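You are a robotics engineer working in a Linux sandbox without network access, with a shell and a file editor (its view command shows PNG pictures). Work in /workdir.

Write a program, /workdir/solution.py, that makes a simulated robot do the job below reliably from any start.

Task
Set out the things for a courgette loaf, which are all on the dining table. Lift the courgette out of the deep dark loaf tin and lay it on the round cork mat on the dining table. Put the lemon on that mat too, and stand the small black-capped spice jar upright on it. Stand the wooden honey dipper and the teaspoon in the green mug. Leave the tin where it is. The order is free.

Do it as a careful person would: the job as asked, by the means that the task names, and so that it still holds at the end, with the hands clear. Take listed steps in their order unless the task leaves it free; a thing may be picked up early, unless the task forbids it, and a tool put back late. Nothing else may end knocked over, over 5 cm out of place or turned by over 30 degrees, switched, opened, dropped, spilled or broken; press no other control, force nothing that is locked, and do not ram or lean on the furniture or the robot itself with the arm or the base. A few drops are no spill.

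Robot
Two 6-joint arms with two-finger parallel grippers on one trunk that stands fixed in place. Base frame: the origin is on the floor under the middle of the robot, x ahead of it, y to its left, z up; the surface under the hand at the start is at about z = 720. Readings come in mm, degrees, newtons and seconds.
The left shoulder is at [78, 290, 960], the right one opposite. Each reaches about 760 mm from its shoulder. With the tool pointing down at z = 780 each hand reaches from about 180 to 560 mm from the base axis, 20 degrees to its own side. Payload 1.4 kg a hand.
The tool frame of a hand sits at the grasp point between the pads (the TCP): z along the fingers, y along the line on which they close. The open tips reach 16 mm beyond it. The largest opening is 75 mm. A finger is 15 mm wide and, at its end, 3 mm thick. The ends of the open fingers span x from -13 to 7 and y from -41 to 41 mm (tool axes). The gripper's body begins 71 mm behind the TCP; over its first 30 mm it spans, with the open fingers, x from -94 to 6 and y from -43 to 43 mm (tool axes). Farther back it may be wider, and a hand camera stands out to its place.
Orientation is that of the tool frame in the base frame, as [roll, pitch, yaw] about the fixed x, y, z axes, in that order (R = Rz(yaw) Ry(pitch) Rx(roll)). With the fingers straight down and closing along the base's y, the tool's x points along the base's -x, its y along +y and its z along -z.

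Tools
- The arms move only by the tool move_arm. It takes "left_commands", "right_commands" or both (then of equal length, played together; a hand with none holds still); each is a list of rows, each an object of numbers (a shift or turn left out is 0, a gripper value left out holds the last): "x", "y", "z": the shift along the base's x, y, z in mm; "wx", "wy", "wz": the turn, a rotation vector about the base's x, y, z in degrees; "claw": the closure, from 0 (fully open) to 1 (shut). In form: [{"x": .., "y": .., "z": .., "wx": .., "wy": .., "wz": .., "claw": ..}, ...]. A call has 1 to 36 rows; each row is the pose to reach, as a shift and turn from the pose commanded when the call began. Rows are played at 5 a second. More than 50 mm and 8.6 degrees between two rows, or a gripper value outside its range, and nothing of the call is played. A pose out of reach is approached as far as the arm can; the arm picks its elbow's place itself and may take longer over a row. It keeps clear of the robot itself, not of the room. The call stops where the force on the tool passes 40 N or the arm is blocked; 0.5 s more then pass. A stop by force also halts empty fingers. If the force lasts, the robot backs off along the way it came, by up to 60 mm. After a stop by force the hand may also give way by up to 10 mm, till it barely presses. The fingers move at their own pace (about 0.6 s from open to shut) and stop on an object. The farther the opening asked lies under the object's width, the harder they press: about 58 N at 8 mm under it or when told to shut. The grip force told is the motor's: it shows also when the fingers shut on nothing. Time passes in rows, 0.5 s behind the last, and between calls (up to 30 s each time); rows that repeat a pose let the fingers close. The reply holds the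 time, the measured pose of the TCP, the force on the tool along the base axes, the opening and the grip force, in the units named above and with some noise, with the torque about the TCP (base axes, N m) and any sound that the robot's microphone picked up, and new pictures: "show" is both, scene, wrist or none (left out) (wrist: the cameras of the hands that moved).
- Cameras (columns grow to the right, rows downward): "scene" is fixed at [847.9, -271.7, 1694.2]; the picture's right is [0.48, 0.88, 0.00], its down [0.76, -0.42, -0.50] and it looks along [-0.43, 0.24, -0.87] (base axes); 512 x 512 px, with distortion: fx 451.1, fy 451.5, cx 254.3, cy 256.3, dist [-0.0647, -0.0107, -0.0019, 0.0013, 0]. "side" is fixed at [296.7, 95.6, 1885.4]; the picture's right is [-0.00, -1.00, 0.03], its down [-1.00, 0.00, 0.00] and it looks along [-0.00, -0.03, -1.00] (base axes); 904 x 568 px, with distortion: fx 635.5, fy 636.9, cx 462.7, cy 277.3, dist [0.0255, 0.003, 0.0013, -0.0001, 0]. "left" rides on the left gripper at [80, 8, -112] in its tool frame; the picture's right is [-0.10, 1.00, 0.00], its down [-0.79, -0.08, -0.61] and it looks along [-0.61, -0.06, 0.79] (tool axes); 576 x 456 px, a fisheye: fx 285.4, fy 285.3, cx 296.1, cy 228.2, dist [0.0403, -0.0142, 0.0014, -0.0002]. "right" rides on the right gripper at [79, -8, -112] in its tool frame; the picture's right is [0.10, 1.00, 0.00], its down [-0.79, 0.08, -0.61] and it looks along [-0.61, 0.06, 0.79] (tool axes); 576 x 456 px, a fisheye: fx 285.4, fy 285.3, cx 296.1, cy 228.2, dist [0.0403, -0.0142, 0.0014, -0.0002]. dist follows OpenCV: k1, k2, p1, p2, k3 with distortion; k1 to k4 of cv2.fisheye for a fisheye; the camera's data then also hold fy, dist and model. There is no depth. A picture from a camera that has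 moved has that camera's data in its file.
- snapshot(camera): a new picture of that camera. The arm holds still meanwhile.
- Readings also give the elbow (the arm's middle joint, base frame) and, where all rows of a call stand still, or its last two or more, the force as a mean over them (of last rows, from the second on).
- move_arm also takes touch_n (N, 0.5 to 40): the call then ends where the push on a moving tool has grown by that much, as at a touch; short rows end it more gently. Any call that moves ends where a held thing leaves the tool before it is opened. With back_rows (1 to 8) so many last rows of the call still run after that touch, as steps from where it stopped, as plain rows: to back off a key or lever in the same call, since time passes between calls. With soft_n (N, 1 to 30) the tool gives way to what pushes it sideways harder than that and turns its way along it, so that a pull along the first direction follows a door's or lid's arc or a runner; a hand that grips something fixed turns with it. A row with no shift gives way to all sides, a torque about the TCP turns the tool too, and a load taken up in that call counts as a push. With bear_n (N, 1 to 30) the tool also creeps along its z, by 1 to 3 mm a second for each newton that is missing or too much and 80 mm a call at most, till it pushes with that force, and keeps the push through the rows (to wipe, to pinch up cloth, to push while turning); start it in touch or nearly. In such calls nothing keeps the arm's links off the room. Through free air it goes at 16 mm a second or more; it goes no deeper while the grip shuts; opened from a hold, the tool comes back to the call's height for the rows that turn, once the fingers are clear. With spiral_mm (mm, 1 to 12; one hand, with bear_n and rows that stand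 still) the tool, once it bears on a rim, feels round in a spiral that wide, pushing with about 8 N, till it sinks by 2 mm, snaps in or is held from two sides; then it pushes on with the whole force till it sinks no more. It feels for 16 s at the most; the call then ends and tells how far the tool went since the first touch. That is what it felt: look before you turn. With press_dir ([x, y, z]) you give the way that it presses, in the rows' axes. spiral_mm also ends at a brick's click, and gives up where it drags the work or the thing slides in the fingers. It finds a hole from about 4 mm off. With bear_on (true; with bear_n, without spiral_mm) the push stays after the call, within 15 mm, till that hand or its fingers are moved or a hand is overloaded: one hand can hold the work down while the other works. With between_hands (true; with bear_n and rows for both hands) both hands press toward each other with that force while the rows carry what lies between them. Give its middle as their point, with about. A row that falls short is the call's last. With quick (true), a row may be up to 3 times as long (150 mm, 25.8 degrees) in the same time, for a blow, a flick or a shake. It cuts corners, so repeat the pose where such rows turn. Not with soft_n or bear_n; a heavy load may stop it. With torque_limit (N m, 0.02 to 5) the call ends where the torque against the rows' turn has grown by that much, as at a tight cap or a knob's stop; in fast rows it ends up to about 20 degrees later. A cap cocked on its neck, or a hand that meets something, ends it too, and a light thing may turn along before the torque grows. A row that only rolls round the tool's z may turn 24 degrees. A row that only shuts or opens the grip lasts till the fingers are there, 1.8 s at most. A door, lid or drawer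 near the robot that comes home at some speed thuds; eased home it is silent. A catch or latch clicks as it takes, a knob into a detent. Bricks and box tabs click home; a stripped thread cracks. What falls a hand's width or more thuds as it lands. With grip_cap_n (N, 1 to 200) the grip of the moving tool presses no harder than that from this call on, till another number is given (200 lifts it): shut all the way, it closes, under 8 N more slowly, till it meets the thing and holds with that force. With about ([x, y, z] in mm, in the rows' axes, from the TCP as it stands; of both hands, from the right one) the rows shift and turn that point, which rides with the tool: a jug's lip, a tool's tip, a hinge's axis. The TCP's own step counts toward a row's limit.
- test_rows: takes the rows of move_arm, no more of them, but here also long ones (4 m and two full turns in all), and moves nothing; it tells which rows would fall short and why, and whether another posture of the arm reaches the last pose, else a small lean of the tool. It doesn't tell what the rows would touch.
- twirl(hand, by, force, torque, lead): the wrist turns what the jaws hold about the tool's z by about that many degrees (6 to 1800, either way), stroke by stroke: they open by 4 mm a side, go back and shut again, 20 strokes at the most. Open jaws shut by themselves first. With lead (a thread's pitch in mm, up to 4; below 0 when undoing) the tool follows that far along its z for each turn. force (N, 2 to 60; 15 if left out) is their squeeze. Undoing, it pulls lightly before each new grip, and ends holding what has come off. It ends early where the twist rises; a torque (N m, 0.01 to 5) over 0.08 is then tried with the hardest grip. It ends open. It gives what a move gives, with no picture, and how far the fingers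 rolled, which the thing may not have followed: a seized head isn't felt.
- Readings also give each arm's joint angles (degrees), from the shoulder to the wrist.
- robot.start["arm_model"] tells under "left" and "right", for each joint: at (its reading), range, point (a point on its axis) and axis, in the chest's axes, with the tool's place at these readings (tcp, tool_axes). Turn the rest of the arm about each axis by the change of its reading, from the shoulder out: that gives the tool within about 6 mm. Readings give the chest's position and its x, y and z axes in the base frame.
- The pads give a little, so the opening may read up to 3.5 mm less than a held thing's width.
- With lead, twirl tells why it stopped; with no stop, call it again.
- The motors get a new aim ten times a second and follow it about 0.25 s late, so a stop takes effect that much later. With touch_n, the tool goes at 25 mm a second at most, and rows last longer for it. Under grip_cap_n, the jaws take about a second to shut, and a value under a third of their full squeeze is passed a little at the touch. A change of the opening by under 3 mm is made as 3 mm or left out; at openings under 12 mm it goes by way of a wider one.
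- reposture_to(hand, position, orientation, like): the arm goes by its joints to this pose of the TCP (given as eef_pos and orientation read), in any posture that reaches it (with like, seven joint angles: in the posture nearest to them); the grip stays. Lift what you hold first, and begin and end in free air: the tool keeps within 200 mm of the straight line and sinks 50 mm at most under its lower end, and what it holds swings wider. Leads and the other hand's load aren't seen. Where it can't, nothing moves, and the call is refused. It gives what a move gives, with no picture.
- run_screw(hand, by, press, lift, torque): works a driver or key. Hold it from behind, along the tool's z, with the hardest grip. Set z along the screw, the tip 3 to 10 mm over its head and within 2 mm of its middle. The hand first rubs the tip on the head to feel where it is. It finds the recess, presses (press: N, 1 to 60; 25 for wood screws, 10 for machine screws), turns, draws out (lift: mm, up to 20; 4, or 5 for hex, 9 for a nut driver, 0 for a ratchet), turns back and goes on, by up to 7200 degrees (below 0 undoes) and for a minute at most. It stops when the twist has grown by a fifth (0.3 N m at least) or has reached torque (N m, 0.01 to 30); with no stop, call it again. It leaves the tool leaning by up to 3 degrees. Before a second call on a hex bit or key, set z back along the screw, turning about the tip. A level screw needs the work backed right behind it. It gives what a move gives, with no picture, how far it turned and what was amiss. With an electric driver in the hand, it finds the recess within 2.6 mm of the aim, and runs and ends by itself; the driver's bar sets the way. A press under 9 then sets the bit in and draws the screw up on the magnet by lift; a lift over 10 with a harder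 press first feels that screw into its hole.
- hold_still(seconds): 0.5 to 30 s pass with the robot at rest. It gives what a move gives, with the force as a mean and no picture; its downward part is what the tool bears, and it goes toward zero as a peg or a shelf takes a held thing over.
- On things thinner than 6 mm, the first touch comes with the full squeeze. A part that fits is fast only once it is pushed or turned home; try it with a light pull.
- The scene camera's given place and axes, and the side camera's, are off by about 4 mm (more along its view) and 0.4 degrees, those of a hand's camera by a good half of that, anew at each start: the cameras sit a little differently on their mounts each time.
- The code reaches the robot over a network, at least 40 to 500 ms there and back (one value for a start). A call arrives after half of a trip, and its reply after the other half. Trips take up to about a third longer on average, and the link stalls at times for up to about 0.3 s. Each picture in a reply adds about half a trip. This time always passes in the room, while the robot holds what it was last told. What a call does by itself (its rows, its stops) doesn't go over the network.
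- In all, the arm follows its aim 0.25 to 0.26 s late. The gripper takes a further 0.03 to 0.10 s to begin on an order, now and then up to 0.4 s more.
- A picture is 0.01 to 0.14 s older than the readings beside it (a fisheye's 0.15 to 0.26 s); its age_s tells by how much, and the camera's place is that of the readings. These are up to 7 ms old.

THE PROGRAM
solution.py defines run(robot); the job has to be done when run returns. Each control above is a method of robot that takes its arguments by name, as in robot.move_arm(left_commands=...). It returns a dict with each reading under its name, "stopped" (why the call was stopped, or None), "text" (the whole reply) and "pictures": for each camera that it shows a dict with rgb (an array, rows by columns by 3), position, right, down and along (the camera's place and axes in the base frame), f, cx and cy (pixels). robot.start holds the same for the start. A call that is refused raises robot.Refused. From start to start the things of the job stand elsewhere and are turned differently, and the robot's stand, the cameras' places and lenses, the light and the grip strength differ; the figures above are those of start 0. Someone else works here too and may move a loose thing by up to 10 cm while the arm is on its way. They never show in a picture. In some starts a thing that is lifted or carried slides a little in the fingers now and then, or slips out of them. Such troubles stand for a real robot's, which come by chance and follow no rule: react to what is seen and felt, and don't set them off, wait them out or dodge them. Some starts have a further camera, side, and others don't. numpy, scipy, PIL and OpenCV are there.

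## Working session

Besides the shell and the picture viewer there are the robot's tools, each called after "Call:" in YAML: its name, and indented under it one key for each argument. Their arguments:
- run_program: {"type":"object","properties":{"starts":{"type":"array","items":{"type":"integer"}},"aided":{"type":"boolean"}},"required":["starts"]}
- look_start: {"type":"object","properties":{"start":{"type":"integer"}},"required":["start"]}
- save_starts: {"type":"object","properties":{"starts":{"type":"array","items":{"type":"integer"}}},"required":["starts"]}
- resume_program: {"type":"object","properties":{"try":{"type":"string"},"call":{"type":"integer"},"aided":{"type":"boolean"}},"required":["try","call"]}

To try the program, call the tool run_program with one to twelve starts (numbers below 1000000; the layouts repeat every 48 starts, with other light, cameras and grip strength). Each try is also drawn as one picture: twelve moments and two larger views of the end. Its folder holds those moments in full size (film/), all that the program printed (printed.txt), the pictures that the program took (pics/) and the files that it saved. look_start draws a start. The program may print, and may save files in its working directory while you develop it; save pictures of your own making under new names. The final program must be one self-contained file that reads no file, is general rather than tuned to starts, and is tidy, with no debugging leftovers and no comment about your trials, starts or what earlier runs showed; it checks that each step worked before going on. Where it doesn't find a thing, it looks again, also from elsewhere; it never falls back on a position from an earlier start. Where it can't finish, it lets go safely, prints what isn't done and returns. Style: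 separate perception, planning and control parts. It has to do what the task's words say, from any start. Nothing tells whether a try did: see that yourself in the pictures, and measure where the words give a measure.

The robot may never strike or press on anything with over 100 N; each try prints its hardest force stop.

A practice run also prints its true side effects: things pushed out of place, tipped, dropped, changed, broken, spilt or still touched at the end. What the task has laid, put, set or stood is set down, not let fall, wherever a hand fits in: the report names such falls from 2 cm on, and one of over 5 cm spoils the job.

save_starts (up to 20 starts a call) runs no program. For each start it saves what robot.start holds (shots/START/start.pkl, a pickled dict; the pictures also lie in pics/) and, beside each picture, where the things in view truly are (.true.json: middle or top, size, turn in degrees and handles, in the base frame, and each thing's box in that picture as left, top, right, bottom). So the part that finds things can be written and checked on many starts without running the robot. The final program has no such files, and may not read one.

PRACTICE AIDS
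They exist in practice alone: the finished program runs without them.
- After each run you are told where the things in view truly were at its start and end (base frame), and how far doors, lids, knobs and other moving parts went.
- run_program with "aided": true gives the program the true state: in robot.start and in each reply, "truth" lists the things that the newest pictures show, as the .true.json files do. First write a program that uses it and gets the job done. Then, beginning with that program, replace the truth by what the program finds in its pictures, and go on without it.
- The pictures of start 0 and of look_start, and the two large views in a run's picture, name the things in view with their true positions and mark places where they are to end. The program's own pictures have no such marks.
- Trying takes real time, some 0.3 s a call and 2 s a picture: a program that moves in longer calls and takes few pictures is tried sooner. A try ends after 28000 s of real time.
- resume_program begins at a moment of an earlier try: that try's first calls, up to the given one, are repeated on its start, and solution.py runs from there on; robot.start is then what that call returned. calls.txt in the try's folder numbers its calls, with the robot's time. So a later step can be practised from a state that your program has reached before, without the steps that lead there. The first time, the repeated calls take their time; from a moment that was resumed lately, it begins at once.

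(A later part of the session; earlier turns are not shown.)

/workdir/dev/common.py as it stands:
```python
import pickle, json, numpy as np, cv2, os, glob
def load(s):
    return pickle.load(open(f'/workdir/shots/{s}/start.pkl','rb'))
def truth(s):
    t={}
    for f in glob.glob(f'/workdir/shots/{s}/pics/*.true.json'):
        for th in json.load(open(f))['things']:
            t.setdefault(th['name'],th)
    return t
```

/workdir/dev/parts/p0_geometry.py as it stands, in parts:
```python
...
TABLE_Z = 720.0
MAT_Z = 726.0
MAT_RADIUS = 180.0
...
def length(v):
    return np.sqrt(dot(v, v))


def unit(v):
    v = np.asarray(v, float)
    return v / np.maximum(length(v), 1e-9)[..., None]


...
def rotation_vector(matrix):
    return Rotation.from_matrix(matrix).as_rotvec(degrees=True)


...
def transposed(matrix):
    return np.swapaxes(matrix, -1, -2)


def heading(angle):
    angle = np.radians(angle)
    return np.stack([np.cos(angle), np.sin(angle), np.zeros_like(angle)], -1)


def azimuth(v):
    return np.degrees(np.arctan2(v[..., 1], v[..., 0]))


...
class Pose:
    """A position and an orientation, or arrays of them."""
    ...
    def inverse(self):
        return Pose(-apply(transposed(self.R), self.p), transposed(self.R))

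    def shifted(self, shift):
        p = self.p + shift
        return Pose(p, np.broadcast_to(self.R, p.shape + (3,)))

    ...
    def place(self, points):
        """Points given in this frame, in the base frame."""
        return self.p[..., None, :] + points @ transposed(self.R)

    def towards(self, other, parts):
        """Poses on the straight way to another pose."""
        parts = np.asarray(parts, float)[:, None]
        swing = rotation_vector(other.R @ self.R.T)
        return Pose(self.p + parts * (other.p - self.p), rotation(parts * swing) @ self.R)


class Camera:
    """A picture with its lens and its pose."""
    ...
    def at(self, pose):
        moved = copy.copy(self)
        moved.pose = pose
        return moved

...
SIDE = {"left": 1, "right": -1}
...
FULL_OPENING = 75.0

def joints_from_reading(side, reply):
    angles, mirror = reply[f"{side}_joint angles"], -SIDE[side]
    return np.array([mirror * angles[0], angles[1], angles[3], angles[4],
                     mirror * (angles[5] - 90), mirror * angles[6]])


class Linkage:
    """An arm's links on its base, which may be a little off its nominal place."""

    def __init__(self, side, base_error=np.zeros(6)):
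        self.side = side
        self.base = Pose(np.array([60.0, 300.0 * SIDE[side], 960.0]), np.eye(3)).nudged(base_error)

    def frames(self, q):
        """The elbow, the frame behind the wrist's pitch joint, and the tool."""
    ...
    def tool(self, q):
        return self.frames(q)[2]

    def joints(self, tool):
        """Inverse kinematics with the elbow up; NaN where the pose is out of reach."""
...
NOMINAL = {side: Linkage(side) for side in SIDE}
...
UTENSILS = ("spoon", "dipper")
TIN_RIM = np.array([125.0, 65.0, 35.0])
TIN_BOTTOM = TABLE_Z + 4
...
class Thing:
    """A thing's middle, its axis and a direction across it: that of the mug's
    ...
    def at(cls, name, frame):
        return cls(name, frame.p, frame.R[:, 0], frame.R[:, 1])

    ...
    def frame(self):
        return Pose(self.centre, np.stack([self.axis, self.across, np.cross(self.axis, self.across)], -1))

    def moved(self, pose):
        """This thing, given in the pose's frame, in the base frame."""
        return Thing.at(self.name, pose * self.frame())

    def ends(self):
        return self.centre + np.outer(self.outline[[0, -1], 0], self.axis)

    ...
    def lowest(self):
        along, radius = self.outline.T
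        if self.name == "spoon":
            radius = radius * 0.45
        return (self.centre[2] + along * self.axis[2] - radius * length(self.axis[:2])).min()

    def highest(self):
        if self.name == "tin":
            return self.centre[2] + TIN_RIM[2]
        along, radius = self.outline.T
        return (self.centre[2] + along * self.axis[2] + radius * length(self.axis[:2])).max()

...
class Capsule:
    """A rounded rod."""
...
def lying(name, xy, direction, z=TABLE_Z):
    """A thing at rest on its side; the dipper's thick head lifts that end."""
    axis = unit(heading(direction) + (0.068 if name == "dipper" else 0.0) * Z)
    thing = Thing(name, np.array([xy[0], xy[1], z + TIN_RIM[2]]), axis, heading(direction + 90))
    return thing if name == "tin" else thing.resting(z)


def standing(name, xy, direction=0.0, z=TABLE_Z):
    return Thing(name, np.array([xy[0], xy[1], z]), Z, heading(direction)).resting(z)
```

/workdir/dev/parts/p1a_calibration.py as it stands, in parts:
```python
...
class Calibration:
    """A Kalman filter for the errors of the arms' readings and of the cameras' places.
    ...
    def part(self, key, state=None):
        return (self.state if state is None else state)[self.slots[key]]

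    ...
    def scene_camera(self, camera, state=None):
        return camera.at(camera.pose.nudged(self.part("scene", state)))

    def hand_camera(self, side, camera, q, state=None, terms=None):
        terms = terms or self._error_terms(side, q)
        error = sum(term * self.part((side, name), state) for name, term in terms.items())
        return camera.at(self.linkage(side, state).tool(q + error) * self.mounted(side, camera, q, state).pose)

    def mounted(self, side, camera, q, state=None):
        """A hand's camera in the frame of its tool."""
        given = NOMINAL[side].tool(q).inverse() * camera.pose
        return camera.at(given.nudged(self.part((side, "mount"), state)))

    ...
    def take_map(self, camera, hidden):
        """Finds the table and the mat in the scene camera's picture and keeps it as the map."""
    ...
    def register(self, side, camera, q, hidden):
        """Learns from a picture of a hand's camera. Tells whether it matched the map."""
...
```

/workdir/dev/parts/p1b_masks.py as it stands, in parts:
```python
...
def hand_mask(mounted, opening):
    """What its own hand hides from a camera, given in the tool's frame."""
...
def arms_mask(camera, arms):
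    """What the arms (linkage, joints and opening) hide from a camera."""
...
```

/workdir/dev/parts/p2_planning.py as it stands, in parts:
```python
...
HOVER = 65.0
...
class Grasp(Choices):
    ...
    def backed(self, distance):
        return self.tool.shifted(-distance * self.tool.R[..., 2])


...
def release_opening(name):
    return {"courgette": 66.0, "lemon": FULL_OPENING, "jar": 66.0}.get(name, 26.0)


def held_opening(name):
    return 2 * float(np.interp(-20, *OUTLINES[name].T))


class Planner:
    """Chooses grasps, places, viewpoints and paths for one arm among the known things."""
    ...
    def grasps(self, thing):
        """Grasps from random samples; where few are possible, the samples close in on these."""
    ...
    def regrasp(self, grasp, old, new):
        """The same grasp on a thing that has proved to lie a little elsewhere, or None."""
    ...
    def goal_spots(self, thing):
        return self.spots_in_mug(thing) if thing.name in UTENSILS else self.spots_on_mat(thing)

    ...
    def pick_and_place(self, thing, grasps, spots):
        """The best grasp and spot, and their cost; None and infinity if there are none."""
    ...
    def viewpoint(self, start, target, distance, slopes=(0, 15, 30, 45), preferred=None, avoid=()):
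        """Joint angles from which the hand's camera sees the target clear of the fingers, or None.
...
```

View /workdir/dev/a.png

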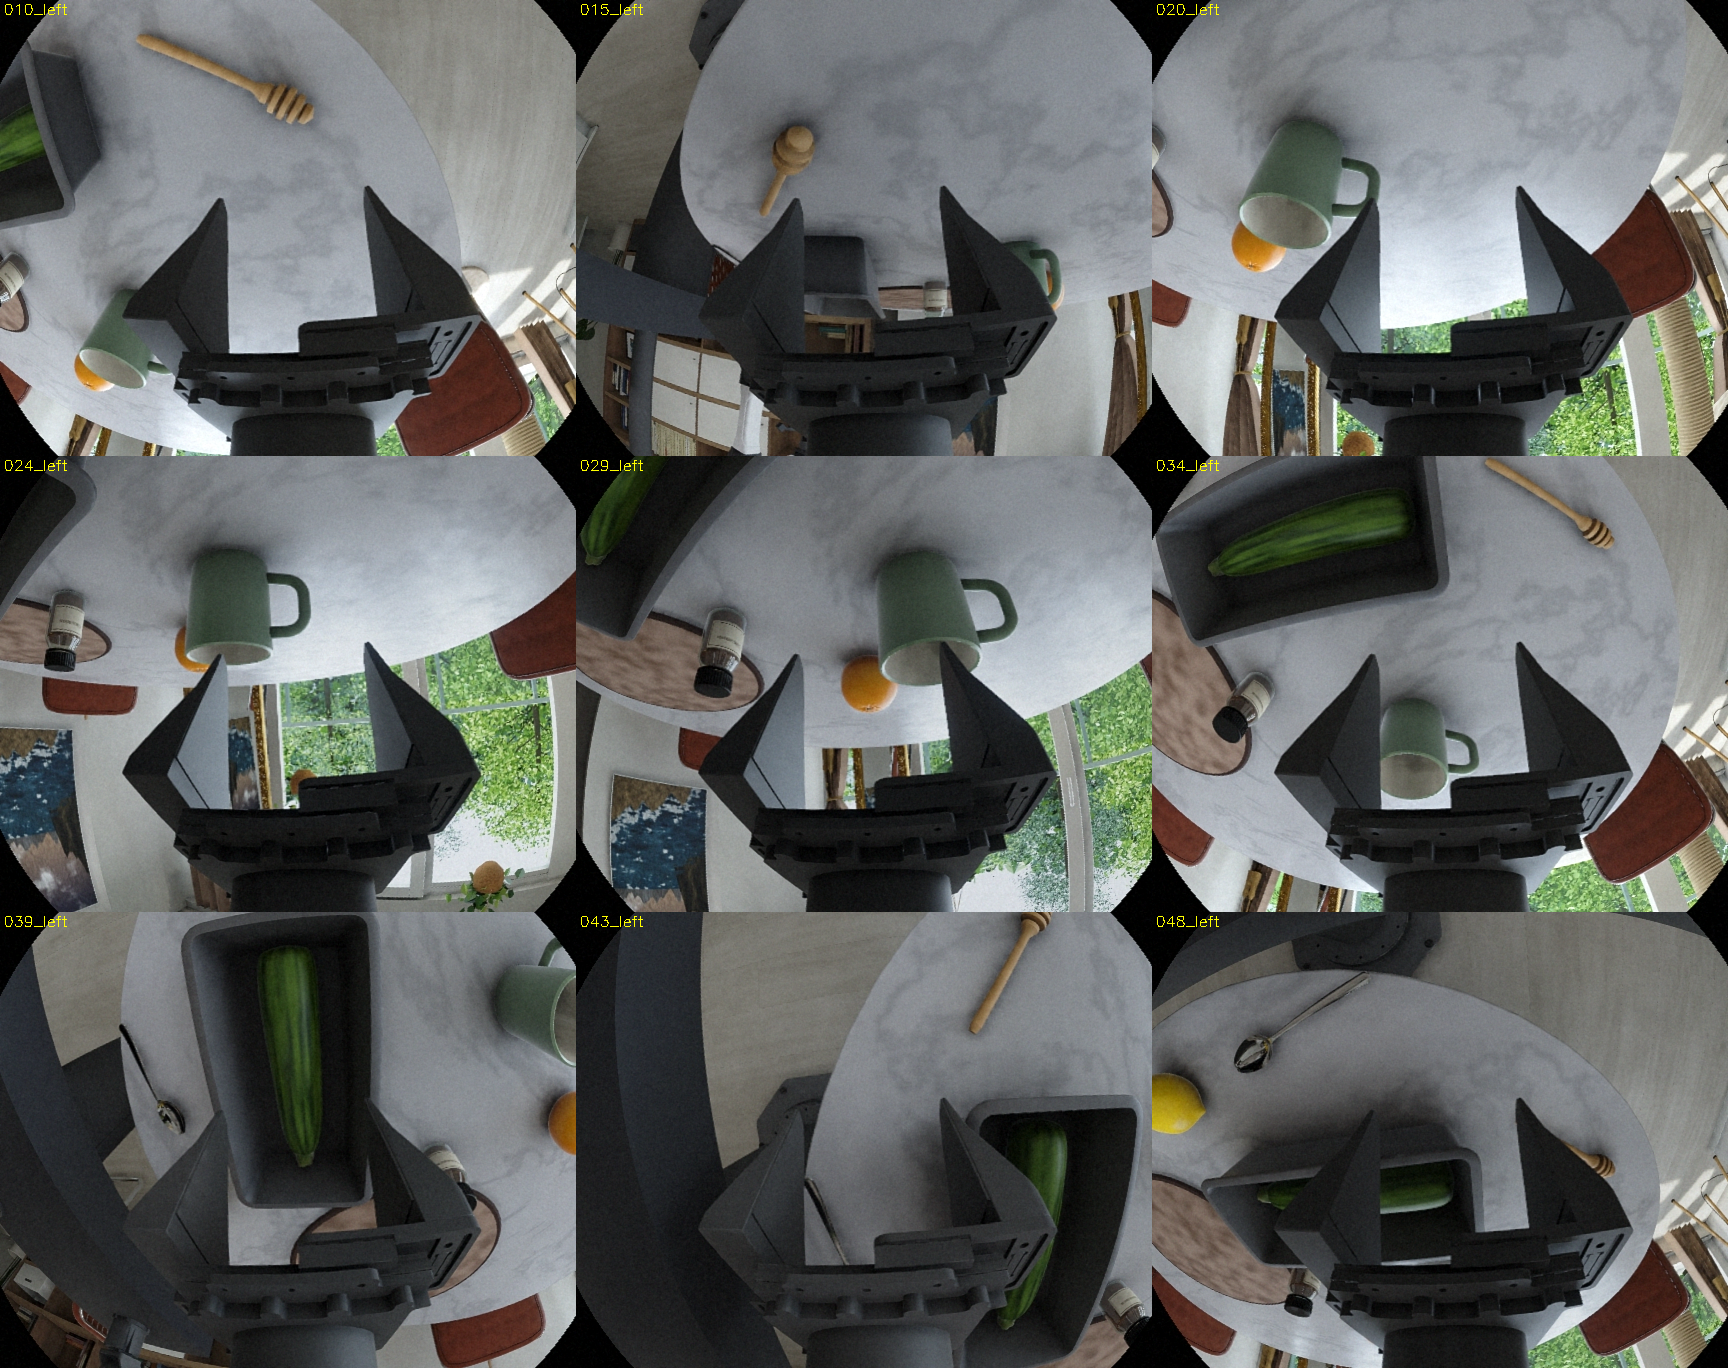

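```bash
cd /workdir/dev; cat > t20.py <<'EOF'
import sys,pickle
from common import *
exec(open('parts/p0_geometry.py').read())
np.set_printoptions(precision=2,suppress=True,linewidth=200)
for run in ('007_start1','007_start3'):
  L=pickle.load(open(f'../runs/{run}/log.pkl','rb')); prev=None
  print(run)
  for tag,cmd,r in L[:60]:
    if tag=='snap': continue
    h='right'; q=joints_from_reading(h,r); rd=Pose(np.array(r[h+'_eef_pos']),Rotation.from_euler('xyz',r[h+'_orientation'],degrees=True).as_matrix())
    qc=NOMINAL[h].joints(Pose(*cmd[h])); qi=NOMINAL[h].joints(rd)
    print('fk',NOMINAL[h].tool(q).p-rd.p,'ik-q',qi-q,'lag',qc-qi,'dir',np.sign(np.round(qc-prev)) if prev is not None else '', 'mm',cmd[h][0]-rd.p)
    prev=qc
print(L[2][2]['text']); print({k:v for k,v in L[2][2].items() if k not in('text','pictures','truth')})
EOF
python3 t20.py
```

```text
007_start1
fk [-0.05 -0.1  -0.25] ik-q [ 0.01 -0.09  0.03 -0.07 -0.01  0.01] lag [0. 0. 0. 0. 0. 0.] dir  mm [0. 0. 0.]
fk [ 0.22 -0.01 -0.31] ik-q [ 0.02 -0.06 -0.01  0.03 -0.01  0.02] lag [-0.01 -0.03  0.03 -0.   -0.   -0.01] dir [0. 0. 0. 0. 0. 0.] mm [-0.1 -0.1  0. ]
fk [-0.22 -0.37  0.04] ik-q [ 0.1   0.04 -0.03  0.09  0.02  0.  ] lag [-0.2  -0.64  0.63 -0.29 -0.22 -0.1 ] dir [-1. -1.  1. -1.  0. -1.] mm [-1.11  1.32 -0.19]
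fk [ 0.12 -0.4  -0.28] ik-q [ 0.04  0.   -0.07  0.06 -0.06 -0.06] lag [ 0.06  0.6  -0.33 -0.56  0.26 -0.14] dir [ 1.  1. -1. -1.  0.  0.] mm [ 3.42  1.08 -2.2 ]
fk [0.15 0.41 0.43] ik-q [ 0.   -0.07  0.19 -0.13  0.11  0.09] lag [-0.1   0.57 -0.09 -0.27 -0.01 -0.39] dir [1. 0. 0. 0. 0. 0.] mm [ 1.5  -0.04 -3.2 ]
fk [-0.02  0.06  0.38] ik-q [-0.    0.01  0.08 -0.09  0.   -0.02] lag [ 0.1   0.29  0.22 -0.21  0.1  -0.38] dir [1. 0. 0. 0. 0. 0.] mm [-0.37 -0.34 -2.9 ]
fk [-0.36  0.31 -0.19] ik-q [-0.06  0.01 -0.05  0.05  0.01 -0.05] lag [-0.04  0.39 -0.35  0.05 -0.01  0.35] dir [-1.  0.  0.  0.  0.  0.] mm [ 0.9   0.76 -1.  ]
fk [ 0.26 -0.27  0.25] ik-q [ 0.04 -0.02  0.08 -0.07 -0.02  0.05] lag [-0.04  0.42 -0.48  0.27 -0.08  0.45] dir [-1.  0.  0.  0.  0.  0.] mm [ 0.72  0.68 -0.6 ]
fk [-0.49  0.2  -0.27] ik-q [ 0.   -0.   -0.05 -0.05  0.1   0.02] lag [-0.1   0.2  -0.15  0.15 -0.1   0.38] dir [-1.  0.  0.  0.  0.  0.] mm [-0.05 -0.15 -0.7 ]
fk [ 0.05 -0.42  0.41] ik-q [ 0.03 -0.02  0.12 -0.1  -0.04  0.04] lag [-0.13 -0.08  0.28  0.1  -0.16  0.16] dir [-1.  0.  0.  0.  0.  0.] mm [-1.82  0.12 -0.8 ]
fk [-0.07  0.23 -0.07] ik-q [-0.03  0.01 -0.03  0.02 -0.03 -0.13] lag [ 0.13  0.19 -0.37  0.18  0.33  0.13] dir [1. 0. 0. 0. 0. 0.] mm [0.95 0.15 0.4 ]
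fk [0.12 0.25 0.08] ik-q [-0.    0.05 -0.06  0.11  0.05 -0.01] lag [-0.1   0.35 -0.44  0.09  0.05 -0.19] dir [1. 0. 0. 0. 0. 0.] mm [ 1.82 -0.22 -0.3 ]
fk [-0.32  0.01 -0.07] ik-q [-0.02 -0.04  0.03 -0.1   0.04  0.08] lag [-0.18  0.54 -0.63  0.3   0.06 -0.28] dir [0. 1. 0. 0. 0. 0.] mm [ 1.94 -0.91 -0.88]
fk [ 0.01 -0.24  0.08] ik-q [ 0.05  0.02 -0.02 -0.01  0.04 -0.05] lag [-0.05 -0.72  0.12 -0.19  0.06 -0.15] dir [ 0. -1.  0.  0.  0.  0.] mm [ 1.12 -0.22  4.3 ]
fk [ 0.03 -0.1   0.61] ik-q [ 0.02  0.09  0.    0.01  0.01 -0.01] lag [-0.02 -0.69  0.2  -0.01 -0.21 -0.19] dir [ 0. -1.  0.  0.  0.  0.] mm [-1.25 -0.23  3.43]
fk [-0.03 -0.12  0.31] ik-q [ 0.    0.    0.07 -0.07 -0.04 -0.02] lag [-0.   -0.3  -0.07 -0.03  0.04 -0.08] dir [ 0. -1.  0.  0.  0.  0.] mm [-0.19 -0.27  2.44]
fk [0.12 0.19 0.17] ik-q [ 0.02 -0.04  0.09 -0.05  0.11  0.09] lag [-0.12  0.74 -0.59  0.35 -0.21 -0.19] dir [0. 1. 0. 0. 0. 0.] mm [ 1.45  0.27 -1.97]
fk [ 0.02 -0.25 -0.06] ik-q [ 0.    0.02 -0.04  0.02 -0.07  0.  ] lag [-0.1   0.48 -0.26  0.08 -0.03 -0.1 ] dir [0. 1. 0. 0. 0. 0.] mm [ 0.82 -0.42 -2.  ]
fk [0.03 0.05 0.16] ik-q [-0.    0.09 -0.09  0.1   0.01 -0.  ] lag [-0.1   0.21  0.69 -0.2  -0.11 -0.1 ] dir [0. 0. 1. 0. 0. 0.] mm [-3.02 -1.81 -3.83]
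fk [ 0.1   0.18 -0.02] ik-q [-0.02 -0.04  0.05 -0.01 -0.   -0.02] lag [ 0.02  0.44 -0.45  0.01  0.    0.02] dir [ 0.  0. -1.  0.  0.  0.] mm [ 1.62  0.88 -0.8 ]
fk [ 0.04 -0.31 -0.19] ik-q [ 0.06  0.03 -0.08  0.06  0.08  0.04] lag [-0.06  0.47 -1.02  0.24 -0.08 -0.14] dir [ 0.  0. -1.  0.  0.  0.] mm [2.92 0.95 1.9 ]
fk [-0.14 -0.11  0.26] ik-q [-0.02  0.02  0.03 -0.05 -0.07  0.03] lag [ 0.12  0.58 -1.03  0.25 -0.03 -0.13] dir [ 0.  0. -1.  0.  0.  0.] mm [1.81 2.   1.26]
fk [-0.4   0.39 -0.41] ik-q [-0.04 -0.04  0.01 -0.06  0.08  0.04] lag [-0.16  0.04  0.39 -0.04 -0.18 -0.14] dir [0. 0. 1. 0. 0. 0.] mm [-0.78 -1.35 -2.6 ]
fk [ 0.05 -0.12 -0.19] ik-q [-0.01 -0.01 -0.03  0.04 -0.08 -0.02] lag [-0.19 -0.29  0.33 -0.04 -0.02 -0.08] dir [0. 0. 1. 0. 0. 0.] mm [-0.58 -1.72  0.4 ]
fk [-0.33  0.12 -0.15] ik-q [-0.04 -0.05  0.02 -0.07 -0.   -0.04] lag [ 0.04 -0.25  0.08  0.27  0.    0.04] dir [0. 0. 0. 1. 0. 0.] mm [-1.31 -0.33  1.3 ]
fk [-0.08 -0.21 -0.29] ik-q [ 0.    0.02 -0.1   0.08 -0.05  0.01] lag [-0.   -0.32  0.1   0.32 -0.05  0.19] dir [0. 0. 0. 1. 0. 0.] mm [-1.52 -0.38  1.78]
fk [-0.01  0.25  0.1 ] ik-q [-0.05  0.08 -0.07  0.09  0.    0.05] lag [ 0.05 -0.28  0.07 -0.09 -0.    0.15] dir [ 0.  0.  0. -1.  0.  0.] mm [0.09 0.47 1.2 ]
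fk [-0.12  0.19 -0.07] ik-q [-0.03 -0.09  0.12 -0.13 -0.01 -0.03] lag [ 0.03 -0.21 -0.12 -0.17  0.11  0.03] dir [ 0.  0.  0. -1.  0.  0.] mm [1.42 0.58 2.  ]
fk [-0.19 -0.04 -0.44] ik-q [-0.02 -0.06  0.02 -0.06 -0.06 -0.04] lag [-0.08 -0.24 -0.12 -0.14  0.16 -0.06] dir [ 0.  0.  0. -1.  0.  0.] mm [ 1.62 -0.52  2.92]
fk [-0.03 -0.56 -0.23] ik-q [ 0.04  0.05 -0.12  0.07 -0.01  0.06] lag [ 0.06 -0.25 -0.08 -0.17  0.01 -0.16] dir [ 0.  0.  0. -1.  0.  0.] mm [0.67 0.7  3.23]
fk [-0.13 -0.54  0.12] ik-q [ 0.05  0.08 -0.09  0.01 -0.01  0.05] lag [-0.05 -0.28 -0.21  0.09  0.01  0.05] dir [0. 0. 0. 1. 0. 0.] mm [1.02 0.08 2.8 ]
007_start3
fk [ 0.3  -0.07 -0.  ] ik-q [ 0.02 -0.05  0.06 -0.   -0.03  0.02] lag [0. 0. 0. 0. 0. 0.] dir  mm [0. 0. 0.]
fk [ 0.2  -0.07 -0.  ] ik-q [ 0.01 -0.03  0.03  0.   -0.03  0.01] lag [ 0.01 -0.02  0.02 -0.    0.    0.01] dir [0. 0. 0. 0. 0. 0.] mm [-0.1  0.   0. ]
fk [-0.38  0.01 -0.22] ik-q [ 0.03  0.06 -0.1   0.05 -0.06  0.03] lag [-0.23  0.24 -0.2   0.05 -0.44 -0.23] dir [-1. -1.  1.  0.  0. -1.] mm [ 0.49 -0.58 -0.09]
fk [-0.13 -0.01 -0.22] ik-q [ 0.04 -0.07  0.06 -0.09  0.08 -0.06] lag [ 0.06  0.77 -0.76  0.19  0.22  0.06] dir [ 1.  1. -1. -1.  0.  0.] mm [ 2.22  0.88 -1.6 ]
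fk [ 0.02 -0.16  0.14] ik-q [ 0.    0.02 -0.   -0.02 -0.05 -0.01] lag [-0.2   0.48 -0.3   0.12  0.15 -0.19] dir [1. 0. 0. 0. 0. 0.] mm [ 1.7  -1.14 -1.8 ]
fk [-0.02  0.05  0.01] ik-q [ 0.01 -0.01  0.01 -0.01  0.03  0.  ] lag [ 0.09  0.41  0.19 -0.19  0.07 -0.1 ] dir [1. 0. 0. 0. 0. 0.] mm [-0.57 -0.24 -3.5 ]
fk [-0.05 -0.13 -0.03] ik-q [ 0.01 -0.07  0.1  -0.13 -0.02 -0.09] lag [-0.11  0.17 -0.6   0.53 -0.08  0.09] dir [-1.  0.  0.  0.  0.  0.] mm [0.8  0.06 1.5 ]
fk [-0.3  -0.01 -0.01] ik-q [-0.02  0.06 -0.09  0.03 -0.   -0.02] lag [-0.08 -0.06 -0.71  0.27 -0.2   0.02] dir [-1.  0.  0.  0.  0.  0.] mm [2.32 1.08 3.6 ]
fk [ 0.7  -0.14  0.38] ik-q [ 0.03 -0.04  0.14  0.   -0.02 -0.07] lag [-0.23 -0.06 -0.04 -0.1  -0.28  0.07] dir [-1.  0.  0.  0.  0.  0.] mm [ 0.75 -0.65  0.6 ]
fk [-0.19 -0.13  0.24] ik-q [ 0.01  0.04 -0.01 -0.04 -0.02  0.02] lag [-0.21 -0.04 -0.19  0.24 -0.18  0.08] dir [-1.  0.  0.  0.  0.  0.] mm [-0.22 -0.88  1.1 ]
fk [ 0.25  0.24 -0.06] ik-q [-0.03 -0.06  0.08 -0.01 -0.01 -0.03] lag [ 0.23 -0.04 -0.08  0.01  0.11  0.03] dir [1. 0. 0. 0. 0. 0.] mm [0.25 1.35 0.6 ]
fk [0.13 0.05 0.46] ik-q [-0.01  0.08 -0.02  0.04 -0.03 -0.01] lag [ 0.41 -0.08  0.52 -0.54  0.33  0.11] dir [1. 0. 0. 0. 0. 0.] mm [-1.08  1.68 -1.7 ]
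fk [ 0.22 -0.23  0.27] ik-q [ 0.04 -0.    0.07 -0.07 -0.01  0.04] lag [0.26 0.6  0.13 0.07 0.11 0.06] dir [0. 1. 0. 0. 0. 0.] mm [-2.56  0.49 -4.38]
fk [-0.27  0.1   0.  ] ik-q [-0.03  0.05 -0.07  0.02 -0.01 -0.03] lag [ 0.13 -0.75  0.27 -0.02  0.01  0.03] dir [ 0. -1.  0.  0.  0.  0.] mm [-0.88  0.58  3.7 ]
fk [-0.15  0.28  0.3 ] ik-q [-0.05  0.    0.07 -0.07 -0.03 -0.04] lag [ 0.25 -0.7   0.13 -0.03  0.03  0.04] dir [ 0. -1.  0.  0.  0.  0.] mm [-1.55  1.17  3.93]
fk [ 0.03 -0.19 -0.02] ik-q [-0.   -0.08  0.12 -0.15 -0.07  0.02] lag [ 0.1  -0.82  0.18  0.15  0.07  0.08] dir [ 0. -1.  0.  0.  0.  0.] mm [-2.59 -0.57  3.84]
fk [-0.17  0.28 -0.28] ik-q [-0.03 -0.08  0.06 -0.08  0.03 -0.01] lag [ 0.03  0.28  0.14  0.28 -0.03  0.11] dir [0. 1. 0. 0. 0. 0.] mm [-1.45 -0.23 -3.07]
fk [-0.09  0.09 -0.02] ik-q [-0.03  0.01 -0.02  0.01 -0.03 -0.02] lag [ 0.03  0.39  0.32 -0.21 -0.07  0.12] dir [0. 1. 0. 0. 0. 0.] mm [-1.18 -0.02 -4.  ]
fk [ 0.24 -0.26  0.03] ik-q [ 0.05 -0.02  0.04 -0.02 -0.01 -0.04] lag [-0.05  0.22  0.66 -0.28  0.01  0.14] dir [0. 0. 1. 0. 0. 0.] mm [-2.62 -1.51 -3.83]
fk [ 0.03  0.06 -0.21] ik-q [ 0.02 -0.02 -0.02  0.04  0.08  0.03] lag [ 0.08  0.22 -0.98 -0.04  0.02  0.07] dir [ 0.  0. -1.  0.  0.  0.] mm [4.32 2.58 3.1 ]
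fk [ 0.03 -0.15 -0.55] ik-q [-0.   -0.08  0.03 -0.04 -0.05  0.01] lag [ 0.1   0.18 -0.33 -0.16 -0.05  0.09] dir [ 0.  0. -1.  0.  0.  0.] mm [1.32 1.75 0.7 ]
fk [0.06 0.03 0.37] ik-q [-0.02  0.07 -0.07  0.1  -0.06  0.04] lag [ 0.32  0.13 -0.43 -0.1   0.06  0.16] dir [ 0.  0. -1.  0.  0.  0.] mm [0.21 3.2  1.96]
fk [-0.03  0.29  0.17] ik-q [-0.   -0.03  0.08 -0.05  0.1   0.03] lag [ 0.2   0.33 -0.78  0.55  0.    0.17] dir [0. 0. 1. 0. 0. 0.] mm [0.02 1.95 1.2 ]
fk [0.04 0.1  0.04] ik-q [-0.   -0.02  0.03 -0.02  0.02  0.01] lag [ 0.1   0.22 -0.13  0.52 -0.02  0.29] dir [0. 0. 1. 0. 0. 0.] mm [-1.98  0.18 -1.  ]
fk [-0.39 -0.01 -0.04] ik-q [-0.04 -0.02  0.   -0.08 -0.    0.06] lag [ 0.24  0.12 -0.3   0.78  0.    0.44] dir [0. 0. 0. 1. 0. 0.] mm [-2.41  0.77  1.  ]
fk [ 0.22  0.47 -0.08] ik-q [-0.04 -0.09  0.11 -0.02  0.04 -0.04] lag [ 0.04  0.19 -0.61  0.82 -0.04  0.14] dir [0. 0. 0. 1. 0. 0.] mm [-0.52  0.22  2.18]
fk [ 0.1   0.17 -0.02] ik-q [-0.02 -0.04  0.05 -0.01  0.   -0.02] lag [ 0.02  0.14 -0.55  0.01 -0.1   0.02] dir [ 0.  0.  0. -1.  0.  0.] mm [2.19 1.47 1.2 ]
fk [-0.02  0.18 -0.25] ik-q [-0.   -0.02 -0.02  0.05  0.05 -0.01] lag [ 0.    0.12 -0.48 -0.35 -0.15 -0.19] dir [ 0.  0.  0. -1.  0.  0.] mm [3.32 1.88 1.5 ]
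fk [ 0.51 -0.34  0.25] ik-q [ 0.07 -0.06  0.14 -0.08  0.04  0.06] lag [ 0.13  0.26 -0.54 -0.52 -0.14 -0.06] dir [ 0.  0.  0. -1.  0.  0.] mm [3.42 3.18 2.12]
fk [0.   0.03 0.26] ik-q [-0.01  0.01  0.05 -0.06 -0.03 -0.04] lag [ 0.01  0.19 -0.15 -1.04 -0.17 -0.06] dir [ 0.  0.  0. -1.  0.  0.] mm [3.47 2.2  2.13]
fk [-0.2   0.41  0.22] ik-q [-0.08  0.1  -0.11  0.1  -0.05 -0.07] lag [-0.02  0.1   0.31  0.3  -0.05  0.17] dir [0. 0. 0. 1. 0. 0.] mm [-2.68 -1.12 -2.2 ]
time_s: 6.2
left_eef_pos: [180.8, 509.3, 1038.8]
left_orientation: [179.9, 9.5, -119.9]
left_contact_force: [0.9, 1.4, 1.2]
left_torque: [0.01, 0.05, 0.01]
left_gripper_width: 75.0
left_finger_force: 0.0
left_joint angles: [-60.0, -4.3, 0.0, 94.3, 80.4, 90.1, 0.1]
left_elbow: [60.0, 300.1, 1223.0]
right_eef_pos: [179.7, -507.6, 1038.8]
right_orientation: [-179.6, 10.1, 120.0]
right_contact_force: [-0.1, 2.3, -1.0]
right_torque: [-0.02, 0.0, 0.02]
right_gripper_width: 75.0
right_finger_force: 0.0
right_joint angles: [-59.8, -5.3, 0.0, 95.3, 79.9, 90.5, 0.2]
right_elbow: [58.0, -295.9, 1223.0]
right joints allow a turn about the tool's z of: [120.0, -120.0]
chest position: [0.1, -0.1, 959.9]
chest axes: [[1.0, 0.0, 0.0], [0.0, 1.0, 0.0], [0.0, 0.0, 1.0]]
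{'stopped': None, 'time_s': 6.2, 'left_eef_pos': [180.8, 509.3, 1038.8], 'left_orientation': [179.9, 9.5, -119.9], 'left_contact_force': [0.9, 1.4, 1.2], 'left_torque': [0.01, 0.05, 0.01], 'left_gripper_width': 75.0, 'left_finger_force': 0.0, 'left_joint angles': [-60.0, -4.3, 0.0, 94.3, 80.4, 90.1, 0.1], 'left_elbow': [60.0, 300.1, 1223.0], 'right_eef_pos': [179.7, -507.6, 1038.8], 'right_orientation': [-179.6, 10.1, 120.0], 'right_contact_force': [-0.1, 2.3, -1.0], 'right_torque': [-0.02, 0.0, 0.02], 'right_gripper_width': 75.0, 'right_finger_force': 0.0, 'right_joint angles': [-59.8, -5.3, 0.0, 95.3, 79.9, 90.5, 0.2], 'right_elbow': [58.0, -295.9, 1223.0], "right joints allow a turn about the tool's z of": [120.0, -120.0], 'chest position': [0.1, -0.1, 959.9], 'chest axes': [[1.0, 0.0, 0.0], [0.0, 1.0, 0.0], [0.0, 0.0, 1.0]]}
```

```bash
cd /workdir/dev; python3 - <<'EOF'
import re
s=open('parts/p0_geometry.py').read()
a=s.index('def joints_from_reading'); b=s.index('class Linkage')
s=s[:a]+s[b:]
open('parts/p0_geometry.py','w').write(s)
EOF
cat > parts/p3_control.py <<'EOF'


# ----------------------------------------------------------------------------
# Control
# ----------------------------------------------------------------------------

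MOST_ROWS = 36
FREE_PACE, LOADED_PACE, NEAR_PACE = (42.0, 7.5), (30.0, 6.5), (12.0, 4.0)


class Setback(Exception):
    """A step did not work as planned."""


class Arm:
    """Drives one arm and its gripper. Poses and joint angles are the true ones,
    as far as the calibration knows them."""

    def __init__(self, robot, side, calibration):
        self.robot = robot
        self.side = side
        self.calibration = calibration
        self.reply = robot.start
        self.load = None

    @property
    def reading(self):
        axes = Rotation.from_euler("xyz", self.reply[f"{self.side}_orientation"], degrees=True).as_matrix()
        return Pose(np.array(self.reply[f"{self.side}_eef_pos"], float), axes)

    @property
    def motors(self):
        angles, mirror = self.reply[f"{self.side}_joint angles"], -SIDE[self.side]
        coarse = np.array([mirror * angles[0], angles[1], angles[3], angles[4],
                           mirror * (angles[5] - 90), mirror * angles[6]])
        fine = NOMINAL[self.side].joints(self.reading)
        return fine if (np.abs(fine - coarse) < 1).all() else coarse

    @property
    def joint_error(self):
        return self.calibration.joint_error(self.side, self.motors)

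    @property
    def joints(self):
        return self.motors + self.joint_error

    @property
    def linkage(self):
        return self.calibration.linkage(self.side)

    @property
    def tool(self):
        return self.linkage.tool(self.joints)

    @property
    def opening(self):
        return self.reply[f"{self.side}_gripper_width"]

    def _call(self, rows, **options):
        try:
            self.reply = self.robot.move_arm(**{f"{self.side}_commands": rows}, **options)
        except self.robot.Refused as refusal:
            raise Setback(f"a move was refused: {refusal}") from refusal
        if self.reply["stopped"]:
            raise Setback(f"a move was stopped: {self.reply['stopped']}")

    def _play(self, poses, opening):
        """Plays poses of the motors. Rows count from the reading, so that the arm's lag is made up for."""
        claw = {} if opening is None else {"claw": float(np.clip(1 - opening / FULL_OPENING, 0, 1))}
        while len(poses.p):
            origin = self.reading
            steps = np.hstack([poses.p - origin.p, rotation_vector(poses.R @ origin.R.T)])[:MOST_ROWS]
            count = np.append(length(steps[:, 3:]) < 160, False).argmin()
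            self._call([dict(zip(("x", "y", "z", "wx", "wy", "wz"), step.tolist()), **claw) for step in steps[:count]])
            if length(self.reading.p - poses.p[count - 1]) > 30:
                raise Setback("the arm fell short of its aim")
            poses = poses[count:]

    def follow(self, path, pace=None, opening=None):
        """Follows joint angles, with a soft start and stop."""
        pace = pace or (FREE_PACE if self.load is None else LOADED_PACE)
        path = np.array([q - self.calibration.joint_error(self.side, q - self.joint_error) for q in path])
        poses = NOMINAL[self.side].tool(path)
        turns = length(rotation_vector(poses.R[1:] @ transposed(poses.R[:-1])))
        progress = np.append(0, np.cumsum(np.maximum(length(np.diff(poses.p, axis=0)) / pace[0], turns / pace[1]) + 1e-6))
        rows = np.arange(int(np.ceil(progress[-1])) + 2)
        speeds = np.minimum(np.minimum(rows, rows[::-1]) + 0.5, 2)
        moments = progress[-1] * np.cumsum(speeds) / speeds.sum()
        self._play(NOMINAL[self.side].tool(np.column_stack([np.interp(moments, progress, q) for q in path.T])), opening)

    def straight(self, goal, pace=NEAR_PACE, opening=None):
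        path = self.linkage.joints(self.tool.towards(goal, np.linspace(0, 1, 9)))
        path = path[np.isfinite(path).all(1)]
        if len(path) < 7:
            raise Setback("a pose is out of reach")
        self.follow(path, pace, opening)

    def settle(self, goal, within=1.5):
        """Goes straight to a pose and corrects what friction leaves. Returns what is still missing."""
        for _ in range(4):
            self.straight(goal)
            if length(goal.p - self.tool.p) < within:
                break
        return goal.p - self.tool.p

    def shift(self, way):
        self._call([dict(zip("xyz", (part * way).tolist())) for part in (0.6, 1.0)])

    def land(self, limit):
        """Sinks in small steps till something holds the hand back, then eases off.
        Tells whether that happened within the limit."""
        top, sunk = self.tool.p[2], 0.0
        while top - self.tool.p[2] < limit:
            self.shift(-3 * Z)
            sunk += 3
            behind = sunk - (top - self.tool.p[2])
            if behind > 4:
                self.shift((behind - 2) * Z)
                return True
        return False

    def grip(self, force):
        self._call([{"claw": 1.0}] * 4, grip_cap_n=force)

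    def open(self, opening):
        self._call([{"claw": 1 - opening / FULL_OPENING}] * 2)
EOF
python3 - <<'EOF'
import pickle
L=pickle.load(open('/workdir/runs/006_start10/log.pkl','rb'))
for t in L[0][2]['truth']: print(t)
EOF
```

```text
{'name': 'courgette', 'centre': [370.0, 60.0, 747.0], 'size': [209.0, 47.0, 46.0], 'yaw': -90.0, 'tilt': 0, 'foot_top_z': [724.0, 770.0]}
{'name': 'round place mat', 'centre': [510.0, -280.0, 723.0], 'size': [360.0, 360.0, 6.0], 'yaw': -90.0, 'tilt': 0, 'foot_top_z': [720.0, 726.0]}
{'name': 'lemon', 'centre': [241.0, -97.0, 748.0], 'size': [84.0, 58.0, 57.0], 'yaw': -120.0, 'tilt': 0, 'foot_top_z': [720.0, 777.0]}
{'name': 'jar of cinnamon', 'centre': [522.0, -61.0, 762.0], 'size': [44.0, 44.0, 85.0], 'yaw': 180.0, 'tilt': 0, 'foot_top_z': [720.0, 805.0]}
{'name': 'honey dipper', 'centre': [369.0, 287.0, 732.0], 'size': [140.0, 24.0, 24.0], 'yaw': 56.0, 'tilt': 0, 'foot_top_z': [720.0, 744.0]}
{'name': 'stoneware mug', 'centre': [604.0, 142.0, 764.0], 'size': [115.0, 76.0, 88.0], 'yaw': 75.0, 'tilt': 0, 'foot_top_z': [720.0, 808.0], 'handles': [[617.0, 191.0, 770.0]]}
{'name': 'teaspoon', 'centre': [212.0, 58.0, 727.0], 'size': [140.0, 29.0, 14.0], 'yaw': -72.0, 'tilt': 0, 'foot_top_z': [720.0, 734.0], 'handles': [[206.0, 76.0, 727.0]]}
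{'name': 'loaf tin', 'centre': [370.0, 60.0, 755.0], 'size': [250.0, 130.0, 70.0], 'yaw': -90.0, 'tilt': 0, 'foot_top_z': [720.0, 790.0]}
```

```bash
cd /workdir/dev; cat > parts/p1c_stub.py <<'EOF'


TRUE_NAMES = {'courgette': 'courgette', 'round place mat': 'mat', 'lemon': 'lemon', 'jar of cinnamon': 'jar', 'honey dipper': 'dipper',
              'stoneware mug': 'mug', 'teaspoon': 'spoon', 'loaf tin': 'tin', 'orange': 'orange'}


class View:
    def __init__(self, camera, hidden, truth=None):
        self.camera, self.hidden, self.truth = camera, hidden, truth


class Scene:
    def __init__(self, calibration):
        self.calibration = calibration
        self.things = {}
        self.looks = 0
        self.held = None

    def edge_room(self, xy):
        return self.calibration.edge_room(xy)

    def in_tin(self, thing):
        tin = self.things["tin"]
        return (np.abs((thing.centre - tin.centre) @ tin.frame().R)[:2] < TIN_RIM[:2] - 10).all()

    def support(self, thing):
        if self.in_tin(thing):
            return TIN_BOTTOM
        return MAT_Z if length((thing.centre - self.things["mat"].centre)[:2]) < MAT_RADIUS else TABLE_Z

    def update(self, views):
        self.looks += 1
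        shift = np.append(self.calibration.part("mat") - self.mat0, 0)
        for view in views:
            for t in view.truth:
                n = TRUE_NAMES[t['name']]; c = np.array(t['centre']) + shift; z = t['foot_top_z'][0]
                if n == self.held:
                    continue
                if n == 'mug':
                    th = standing(n, c - 19.5 * heading(t['yaw']), t['yaw'])
                elif n in ('mat', 'orange') or n == 'jar' and t['tilt'] < 20:
                    th = standing(n, c, 0.0, z)
                elif n in UTENSILS and t['foot_top_z'][1] > 800:
                    m = self.things['mug'].centre
                    d = unit((m - c) * [1, 1, 0]); e = np.arccos(min(1, (t['foot_top_z'][1] - z - 4) / 140))
                    th = Thing(n, c, d * np.sin(e) - Z * np.cos(e), np.cross(Z, d))
                else:
                    th = lying(n, c, t['yaw'], z)
                self.things[n] = th
        self.things.setdefault('orange', standing('orange', self.things['tin'].centre[:2] + [330, -60]))

    def is_done(self, name):
        t = self.things.get(name)
        if t is None:
            return False
        if name in UTENSILS:
            return t.axis[2] < -0.6 and length((t.centre - self.things['mug'].centre)[:2]) < 45
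        return self.support(t) == MAT_Z and (name != 'jar' or t.upright)
EOF
cat > parts/p4_job.py <<'EOF'


# ----------------------------------------------------------------------------
# The job
# ----------------------------------------------------------------------------

USUAL_SIDE = {"courgette": "right", "lemon": "right", "jar": "right", "spoon": "left", "dipper": "left"}
OTHER_SIDE = {"left": "right", "right": "left"}
GRIP_FORCE = {"courgette": 25, "lemon": 25, "jar": 25, "spoon": 35, "dipper": 35}
SURVEY = {"right": [(450, -150), (280, -20), (540, 20)], "left": [(520, 250), (270, 160), (400, 330)]}


class Job:
    def __init__(self, robot):
        self.robot = robot
        self.calibration = Calibration()
        self.arms = {side: Arm(robot, side, self.calibration) for side in SIDE}
        self.scene = Scene(self.calibration)
        self.scene.mat0 = np.array([t for t in robot.start['truth'] if 'mat' in t['name']][0]['centre'][:2])

    def view(self, name):
        reply = self.robot.snapshot(camera=name)
        camera = Camera(reply["pictures"][name])
        others = [(arm.linkage, arm.joints, arm.opening) for arm in self.arms.values() if arm.side != name]
        if name == "scene":
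            hidden = arms_mask(self.calibration.scene_camera(camera), others)
            if self.calibration.map is None:
                self.calibration.take_map(camera, hidden)
            return View(self.calibration.scene_camera(camera), hidden, reply['truth'])
        arm = self.arms[name]
        hidden = (hand_mask(self.calibration.mounted(name, camera, arm.motors), arm.opening)
                  | arms_mask(self.calibration.hand_camera(name, camera, arm.motors), others))
        ok = self.calibration.register(name, camera, arm.motors, hidden)
        if not ok: print('  no registration')
        return View(self.calibration.hand_camera(name, camera, arm.motors), hidden, reply['truth'])

    def look(self, *names):
        views = [self.view(name) for name in names]
        self.scene.update(views)
        return views

    def planner(self, arm):
        other = self.arms[OTHER_SIDE[arm.side]]
        elbow, wrist, tool = other.linkage.frames(other.joints)
        parts = [Capsule(other.linkage.base.p, elbow, 60), Capsule(elbow, wrist.p, 60),
                 Capsule(wrist.p, tool.p, 60), Capsule(*tool.place(np.array([[-75.0, 0, -90], [80, 0, -120]])), 45)]
        return Planner(arm.linkage, arm.joint_error, self.scene, parts)

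    def travel(self, arm, goal, opening=None):
        path = self.planner(arm).path(arm.joints, goal, max(arm.opening, opening or 0), arm.load)
        if path is None:
            raise Setback("there is no free way")
        arm.follow(path, opening=opening)

    def park(self, arm):
        goal = np.array([60.0 * SIDE[arm.side], -5, 95, 80, 0, 0])
        if length(goal - arm.motors) > 5:
            self.travel(arm, goal + arm.joint_error, FULL_OPENING)

    def visit(self, arm, target, distance, **wishes):
        q = self.planner(arm).viewpoint(arm.joints, target, distance, **wishes)
        if q is None:
            raise Setback("there is no viewpoint")
        self.travel(arm, q, FULL_OPENING)
        return self.look(arm.side)

    def survey(self):
        for arm in self.arms.values():
            self.park(arm)
        self.look("scene")
        for arm in self.arms.values():
            for xy in SURVEY[arm.side]:
                self.visit(arm, np.array([*xy, TABLE_Z]), 340)
            self.park(arm)

    def choose(self, name):
        thing = self.scene.things[name]
        for side in (USUAL_SIDE[name], OTHER_SIDE[USUAL_SIDE[name]]):
            arm = self.arms[side]
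            self.park(self.arms[OTHER_SIDE[side]])
            planner = self.planner(arm)
            grasp, spot, cost = planner.pick_and_place(thing, planner.grasps(thing), planner.goal_spots(thing))
            if grasp is not None:
                print(name, side, 'cost', cost, 'hold', grasp.hold.p, rotation_vector(grasp.hold.R), 'opening', grasp.opening)
                return arm, grasp
        raise Setback("it can't be reached")

    def take(self, arm, name, grasp):
        thing = self.scene.things[name]
        self.travel(arm, arm.linkage.joints(grasp.backed(HOVER)), grasp.opening)
        for back in (30, None):
            self.look(arm.side)
            seen = self.scene.things[name]
            print('  moved', seen.centre - thing.centre)
            grasp = length(seen.centre - thing.centre) < 15 and self.planner(arm).regrasp(grasp, thing, seen)
            if grasp is None or grasp is False:
                raise Setback("it has moved")
            thing = seen
            if back:
                print('  miss', arm.settle(grasp.backed(back), 2.5))
        if name in UTENSILS:
            print('  miss', arm.settle(grasp.backed(7)))
            arm.straight(grasp.tool.shifted(2 * Z))
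            print('  landed', arm.land(12), arm.tool.p - grasp.tool.p)
        else:
            print('  miss', arm.settle(grasp.tool, 2.5))
        before = arm.tool
        arm.grip(GRIP_FORCE[name])
        print('  gripped', arm.opening, arm.reply[arm.side + '_finger_force'], arm.tool.p - before.p)
        load = thing.moved(arm.tool.inverse())
        yaw = np.degrees(np.arcsin(load.axis[1]))
        arm.load = replace(grasp, hold=grasp.hold).hold.inverse()
        arm.load = Thing.at(name, grasp.hold.inverse())
        self.scene.held = name
        del self.scene.things[name]
        self.look(arm.side)
        arm.straight(arm.tool.shifted(grasp.lift))
        print('  lifted', arm.opening)
        if arm.opening < 0.5 * held_opening(name):
            raise Setback("the fingers are empty")
        self.report(arm, self.look(arm.side, "scene"))

    def report(self, arm, views):
        for t in [t for v in views for t in v.truth if TRUE_NAMES[t['name']] == arm.load.name][:1]:
            shift = np.append(self.calibration.part("mat") - self.scene.mat0, 0)
            th = arm.load.moved(arm.tool)
            print('  in hand off', arm.tool.R.T @ (np.array(t['centre']) + shift - th.centre), 'yaw', t['yaw'], azimuth(th.axis).round(), 'tilt', t['tilt'],
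                  np.degrees(np.arcsin(th.axis[2])).round(), t['foot_top_z'], th.lowest().round(), th.highest().round(), 'width', arm.opening)

    def put(self, arm):
        name = arm.load.name
        for again in (0, 1):
            planner = self.planner(arm)
            spot = planner.place(arm.load, arm.joints, planner.goal_spots(arm.load))
            if spot is None:
                raise Setback("there is no place for it")
            tool = spot.frame * arm.load.frame().inverse()
            self.travel(arm, arm.linkage.joints(tool.shifted(spot.entry)))
            self.report(arm, self.look(arm.side, "scene"))
            break
        if name in UTENSILS:
            other = self.arms[OTHER_SIDE[arm.side]]
            try:
                self.report(arm, self.visit(other, arm.load.moved(arm.tool).ends()[1], 260, slopes=(45, 30, 60), preferred=arm.tool.R[:, 1]))
            except Setback as setback:
                print('  observer', setback)
            print('  miss', arm.settle(tool.shifted(spot.entry), 2.5))
            arm.straight(tool.shifted(0.4 * spot.entry))
            print('  miss', arm.settle(tool, 2.5))
            self.report(arm, self.look(arm.side, other.side))
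        else:
            arm.straight(tool.shifted(4 * Z))
            print('  landed', arm.land(16), arm.tool.p - tool.p)
            self.report(arm, self.look(arm.side))
        self.scene.things[name] = arm.load.moved(arm.tool)
        arm.load = self.scene.held = None
        arm.open(release_opening(name))
        arm.straight(arm.tool.shifted(-HOVER * arm.tool.R[:, 2]))
        before = self.scene.things[name]
        self.look(arm.side, "scene", *([other.side] if name in UTENSILS else []))
        print('  after', self.scene.things[name].centre - before.centre, self.scene.is_done(name))

    def recover(self, arm):
        if arm.load is not None:
            arm.load = self.scene.held = None
            arm.open(50)
        arm.straight(arm.tool.shifted(-30 * arm.tool.R[:, 2]))
        self.look(arm.side, "scene")

    def run(self):
        self.survey()
        for _ in range(3):
            for name in USUAL_SIDE:
                arm = None
                try:
                    if not self.scene.is_done(name):
                        arm, grasp = self.choose(name)
                        self.take(arm, name, grasp)
                        self.put(arm)
                except Setback as setback:
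                    print(name, 'SETBACK', setback)
                    if arm: self.recover(arm)
        for arm in self.arms.values():
            self.park(arm)
        self.look("scene")
        print('not done', [n for n in USUAL_SIDE if not self.scene.is_done(n)])


def run(robot):
    Job(robot).run()
EOF
cat > parts/z_log.py <<'EOF'


import pickle, time
np.set_printoptions(precision=1, suppress=True, linewidth=200)
_plain_run, _plain_view, _LOG = run, Job.view, []


def _logged_view(self, name):
    view = _plain_view(self, name)
    camera = view.camera
    _LOG.append(dict(name=name, rgb=camera.rgb, p=camera.pose.p, R=camera.pose.R, focal=camera.focal, middle=camera.middle, dist=camera.dist,
                     fisheye=camera.fisheye, hidden=np.packbits(view.hidden), truth=_TRUTH[0], look=self.scene.looks, call=_TRUTH[1],
                     mat=self.calibration.part('mat').copy(), table=self.calibration.part('table').copy(),
                     things={n: dict(vars(t)) for n, t in self.scene.things.items()},
                     arms={s: dict(q=a.joints, base=self.calibration.part((s, 'base')).copy(), opening=a.opening,
                                   load=a.load and dict(vars(a.load))) for s, a in self.arms.items()}))
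    return view


Job.view = _logged_view
_TRUTH = [None, 0]


class _Spy:
    def __init__(self, robot):
        self._robot, self._seen = robot, {}

    def __getattr__(self, key):
        value = getattr(self._robot, key)
        if key not in ('snapshot', 'move_arm', 'hold_still'):
            return value

        def call(**arguments):
            reply = value(**arguments)
            _TRUTH[1] += 1
            if key == 'snapshot':
                _TRUTH[0] = reply.get('truth')
            elif reply['stopped']:
                print('  call', _TRUTH[1], 'STOPPED', reply['stopped'])
            for line in reply.get('text', '').splitlines():
                if key != 'snapshot' and not line.startswith(('left', 'right', 'time_s', 'chest', 'truth')):
                    print('  call', _TRUTH[1], 'says', line[:200])
            return reply
        return call


def run(robot):
    began = time.process_time()
    try:
        _plain_run(_Spy(robot))
    finally:
        print('calls', _TRUTH[1], 'views', len(_LOG), 'cpu', round(time.process_time() - began))
        pickle.dump(_LOG, open('views.pkl', 'wb'))
EOF
cat > build.sh <<'EOF'
#!/bin/bash
# usage: build.sh stub|dev|final
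cd /workdir/dev/parts
case $1 in
 stub) cat p0_geometry.py p1a_calibration.py p1b_masks.py p1c_stub.py p2_planning.py p3_control.py p4_job.py z_log.py;;
 dev) cat p0_geometry.py p1a_calibration.py p1b_masks.py p1c_things.py p2_planning.py p3_control.py p4_job.py z_log.py;;
 final) cat p0_geometry.py p1a_calibration.py p1b_masks.py p1c_things.py p2_planning.py p3_control.py p4_job.py;;
esac > /workdir/solution.py
python3 -m py_compile /workdir/solution.py && wc /workdir/solution.py
EOF
chmod +x build.sh; ./build.sh stub; df -h /workdir | tail -1
```

```text
 1593  8579 76217 /workdir/solution.py
/dev/vda        252G  2.2G   80G   3% /
```

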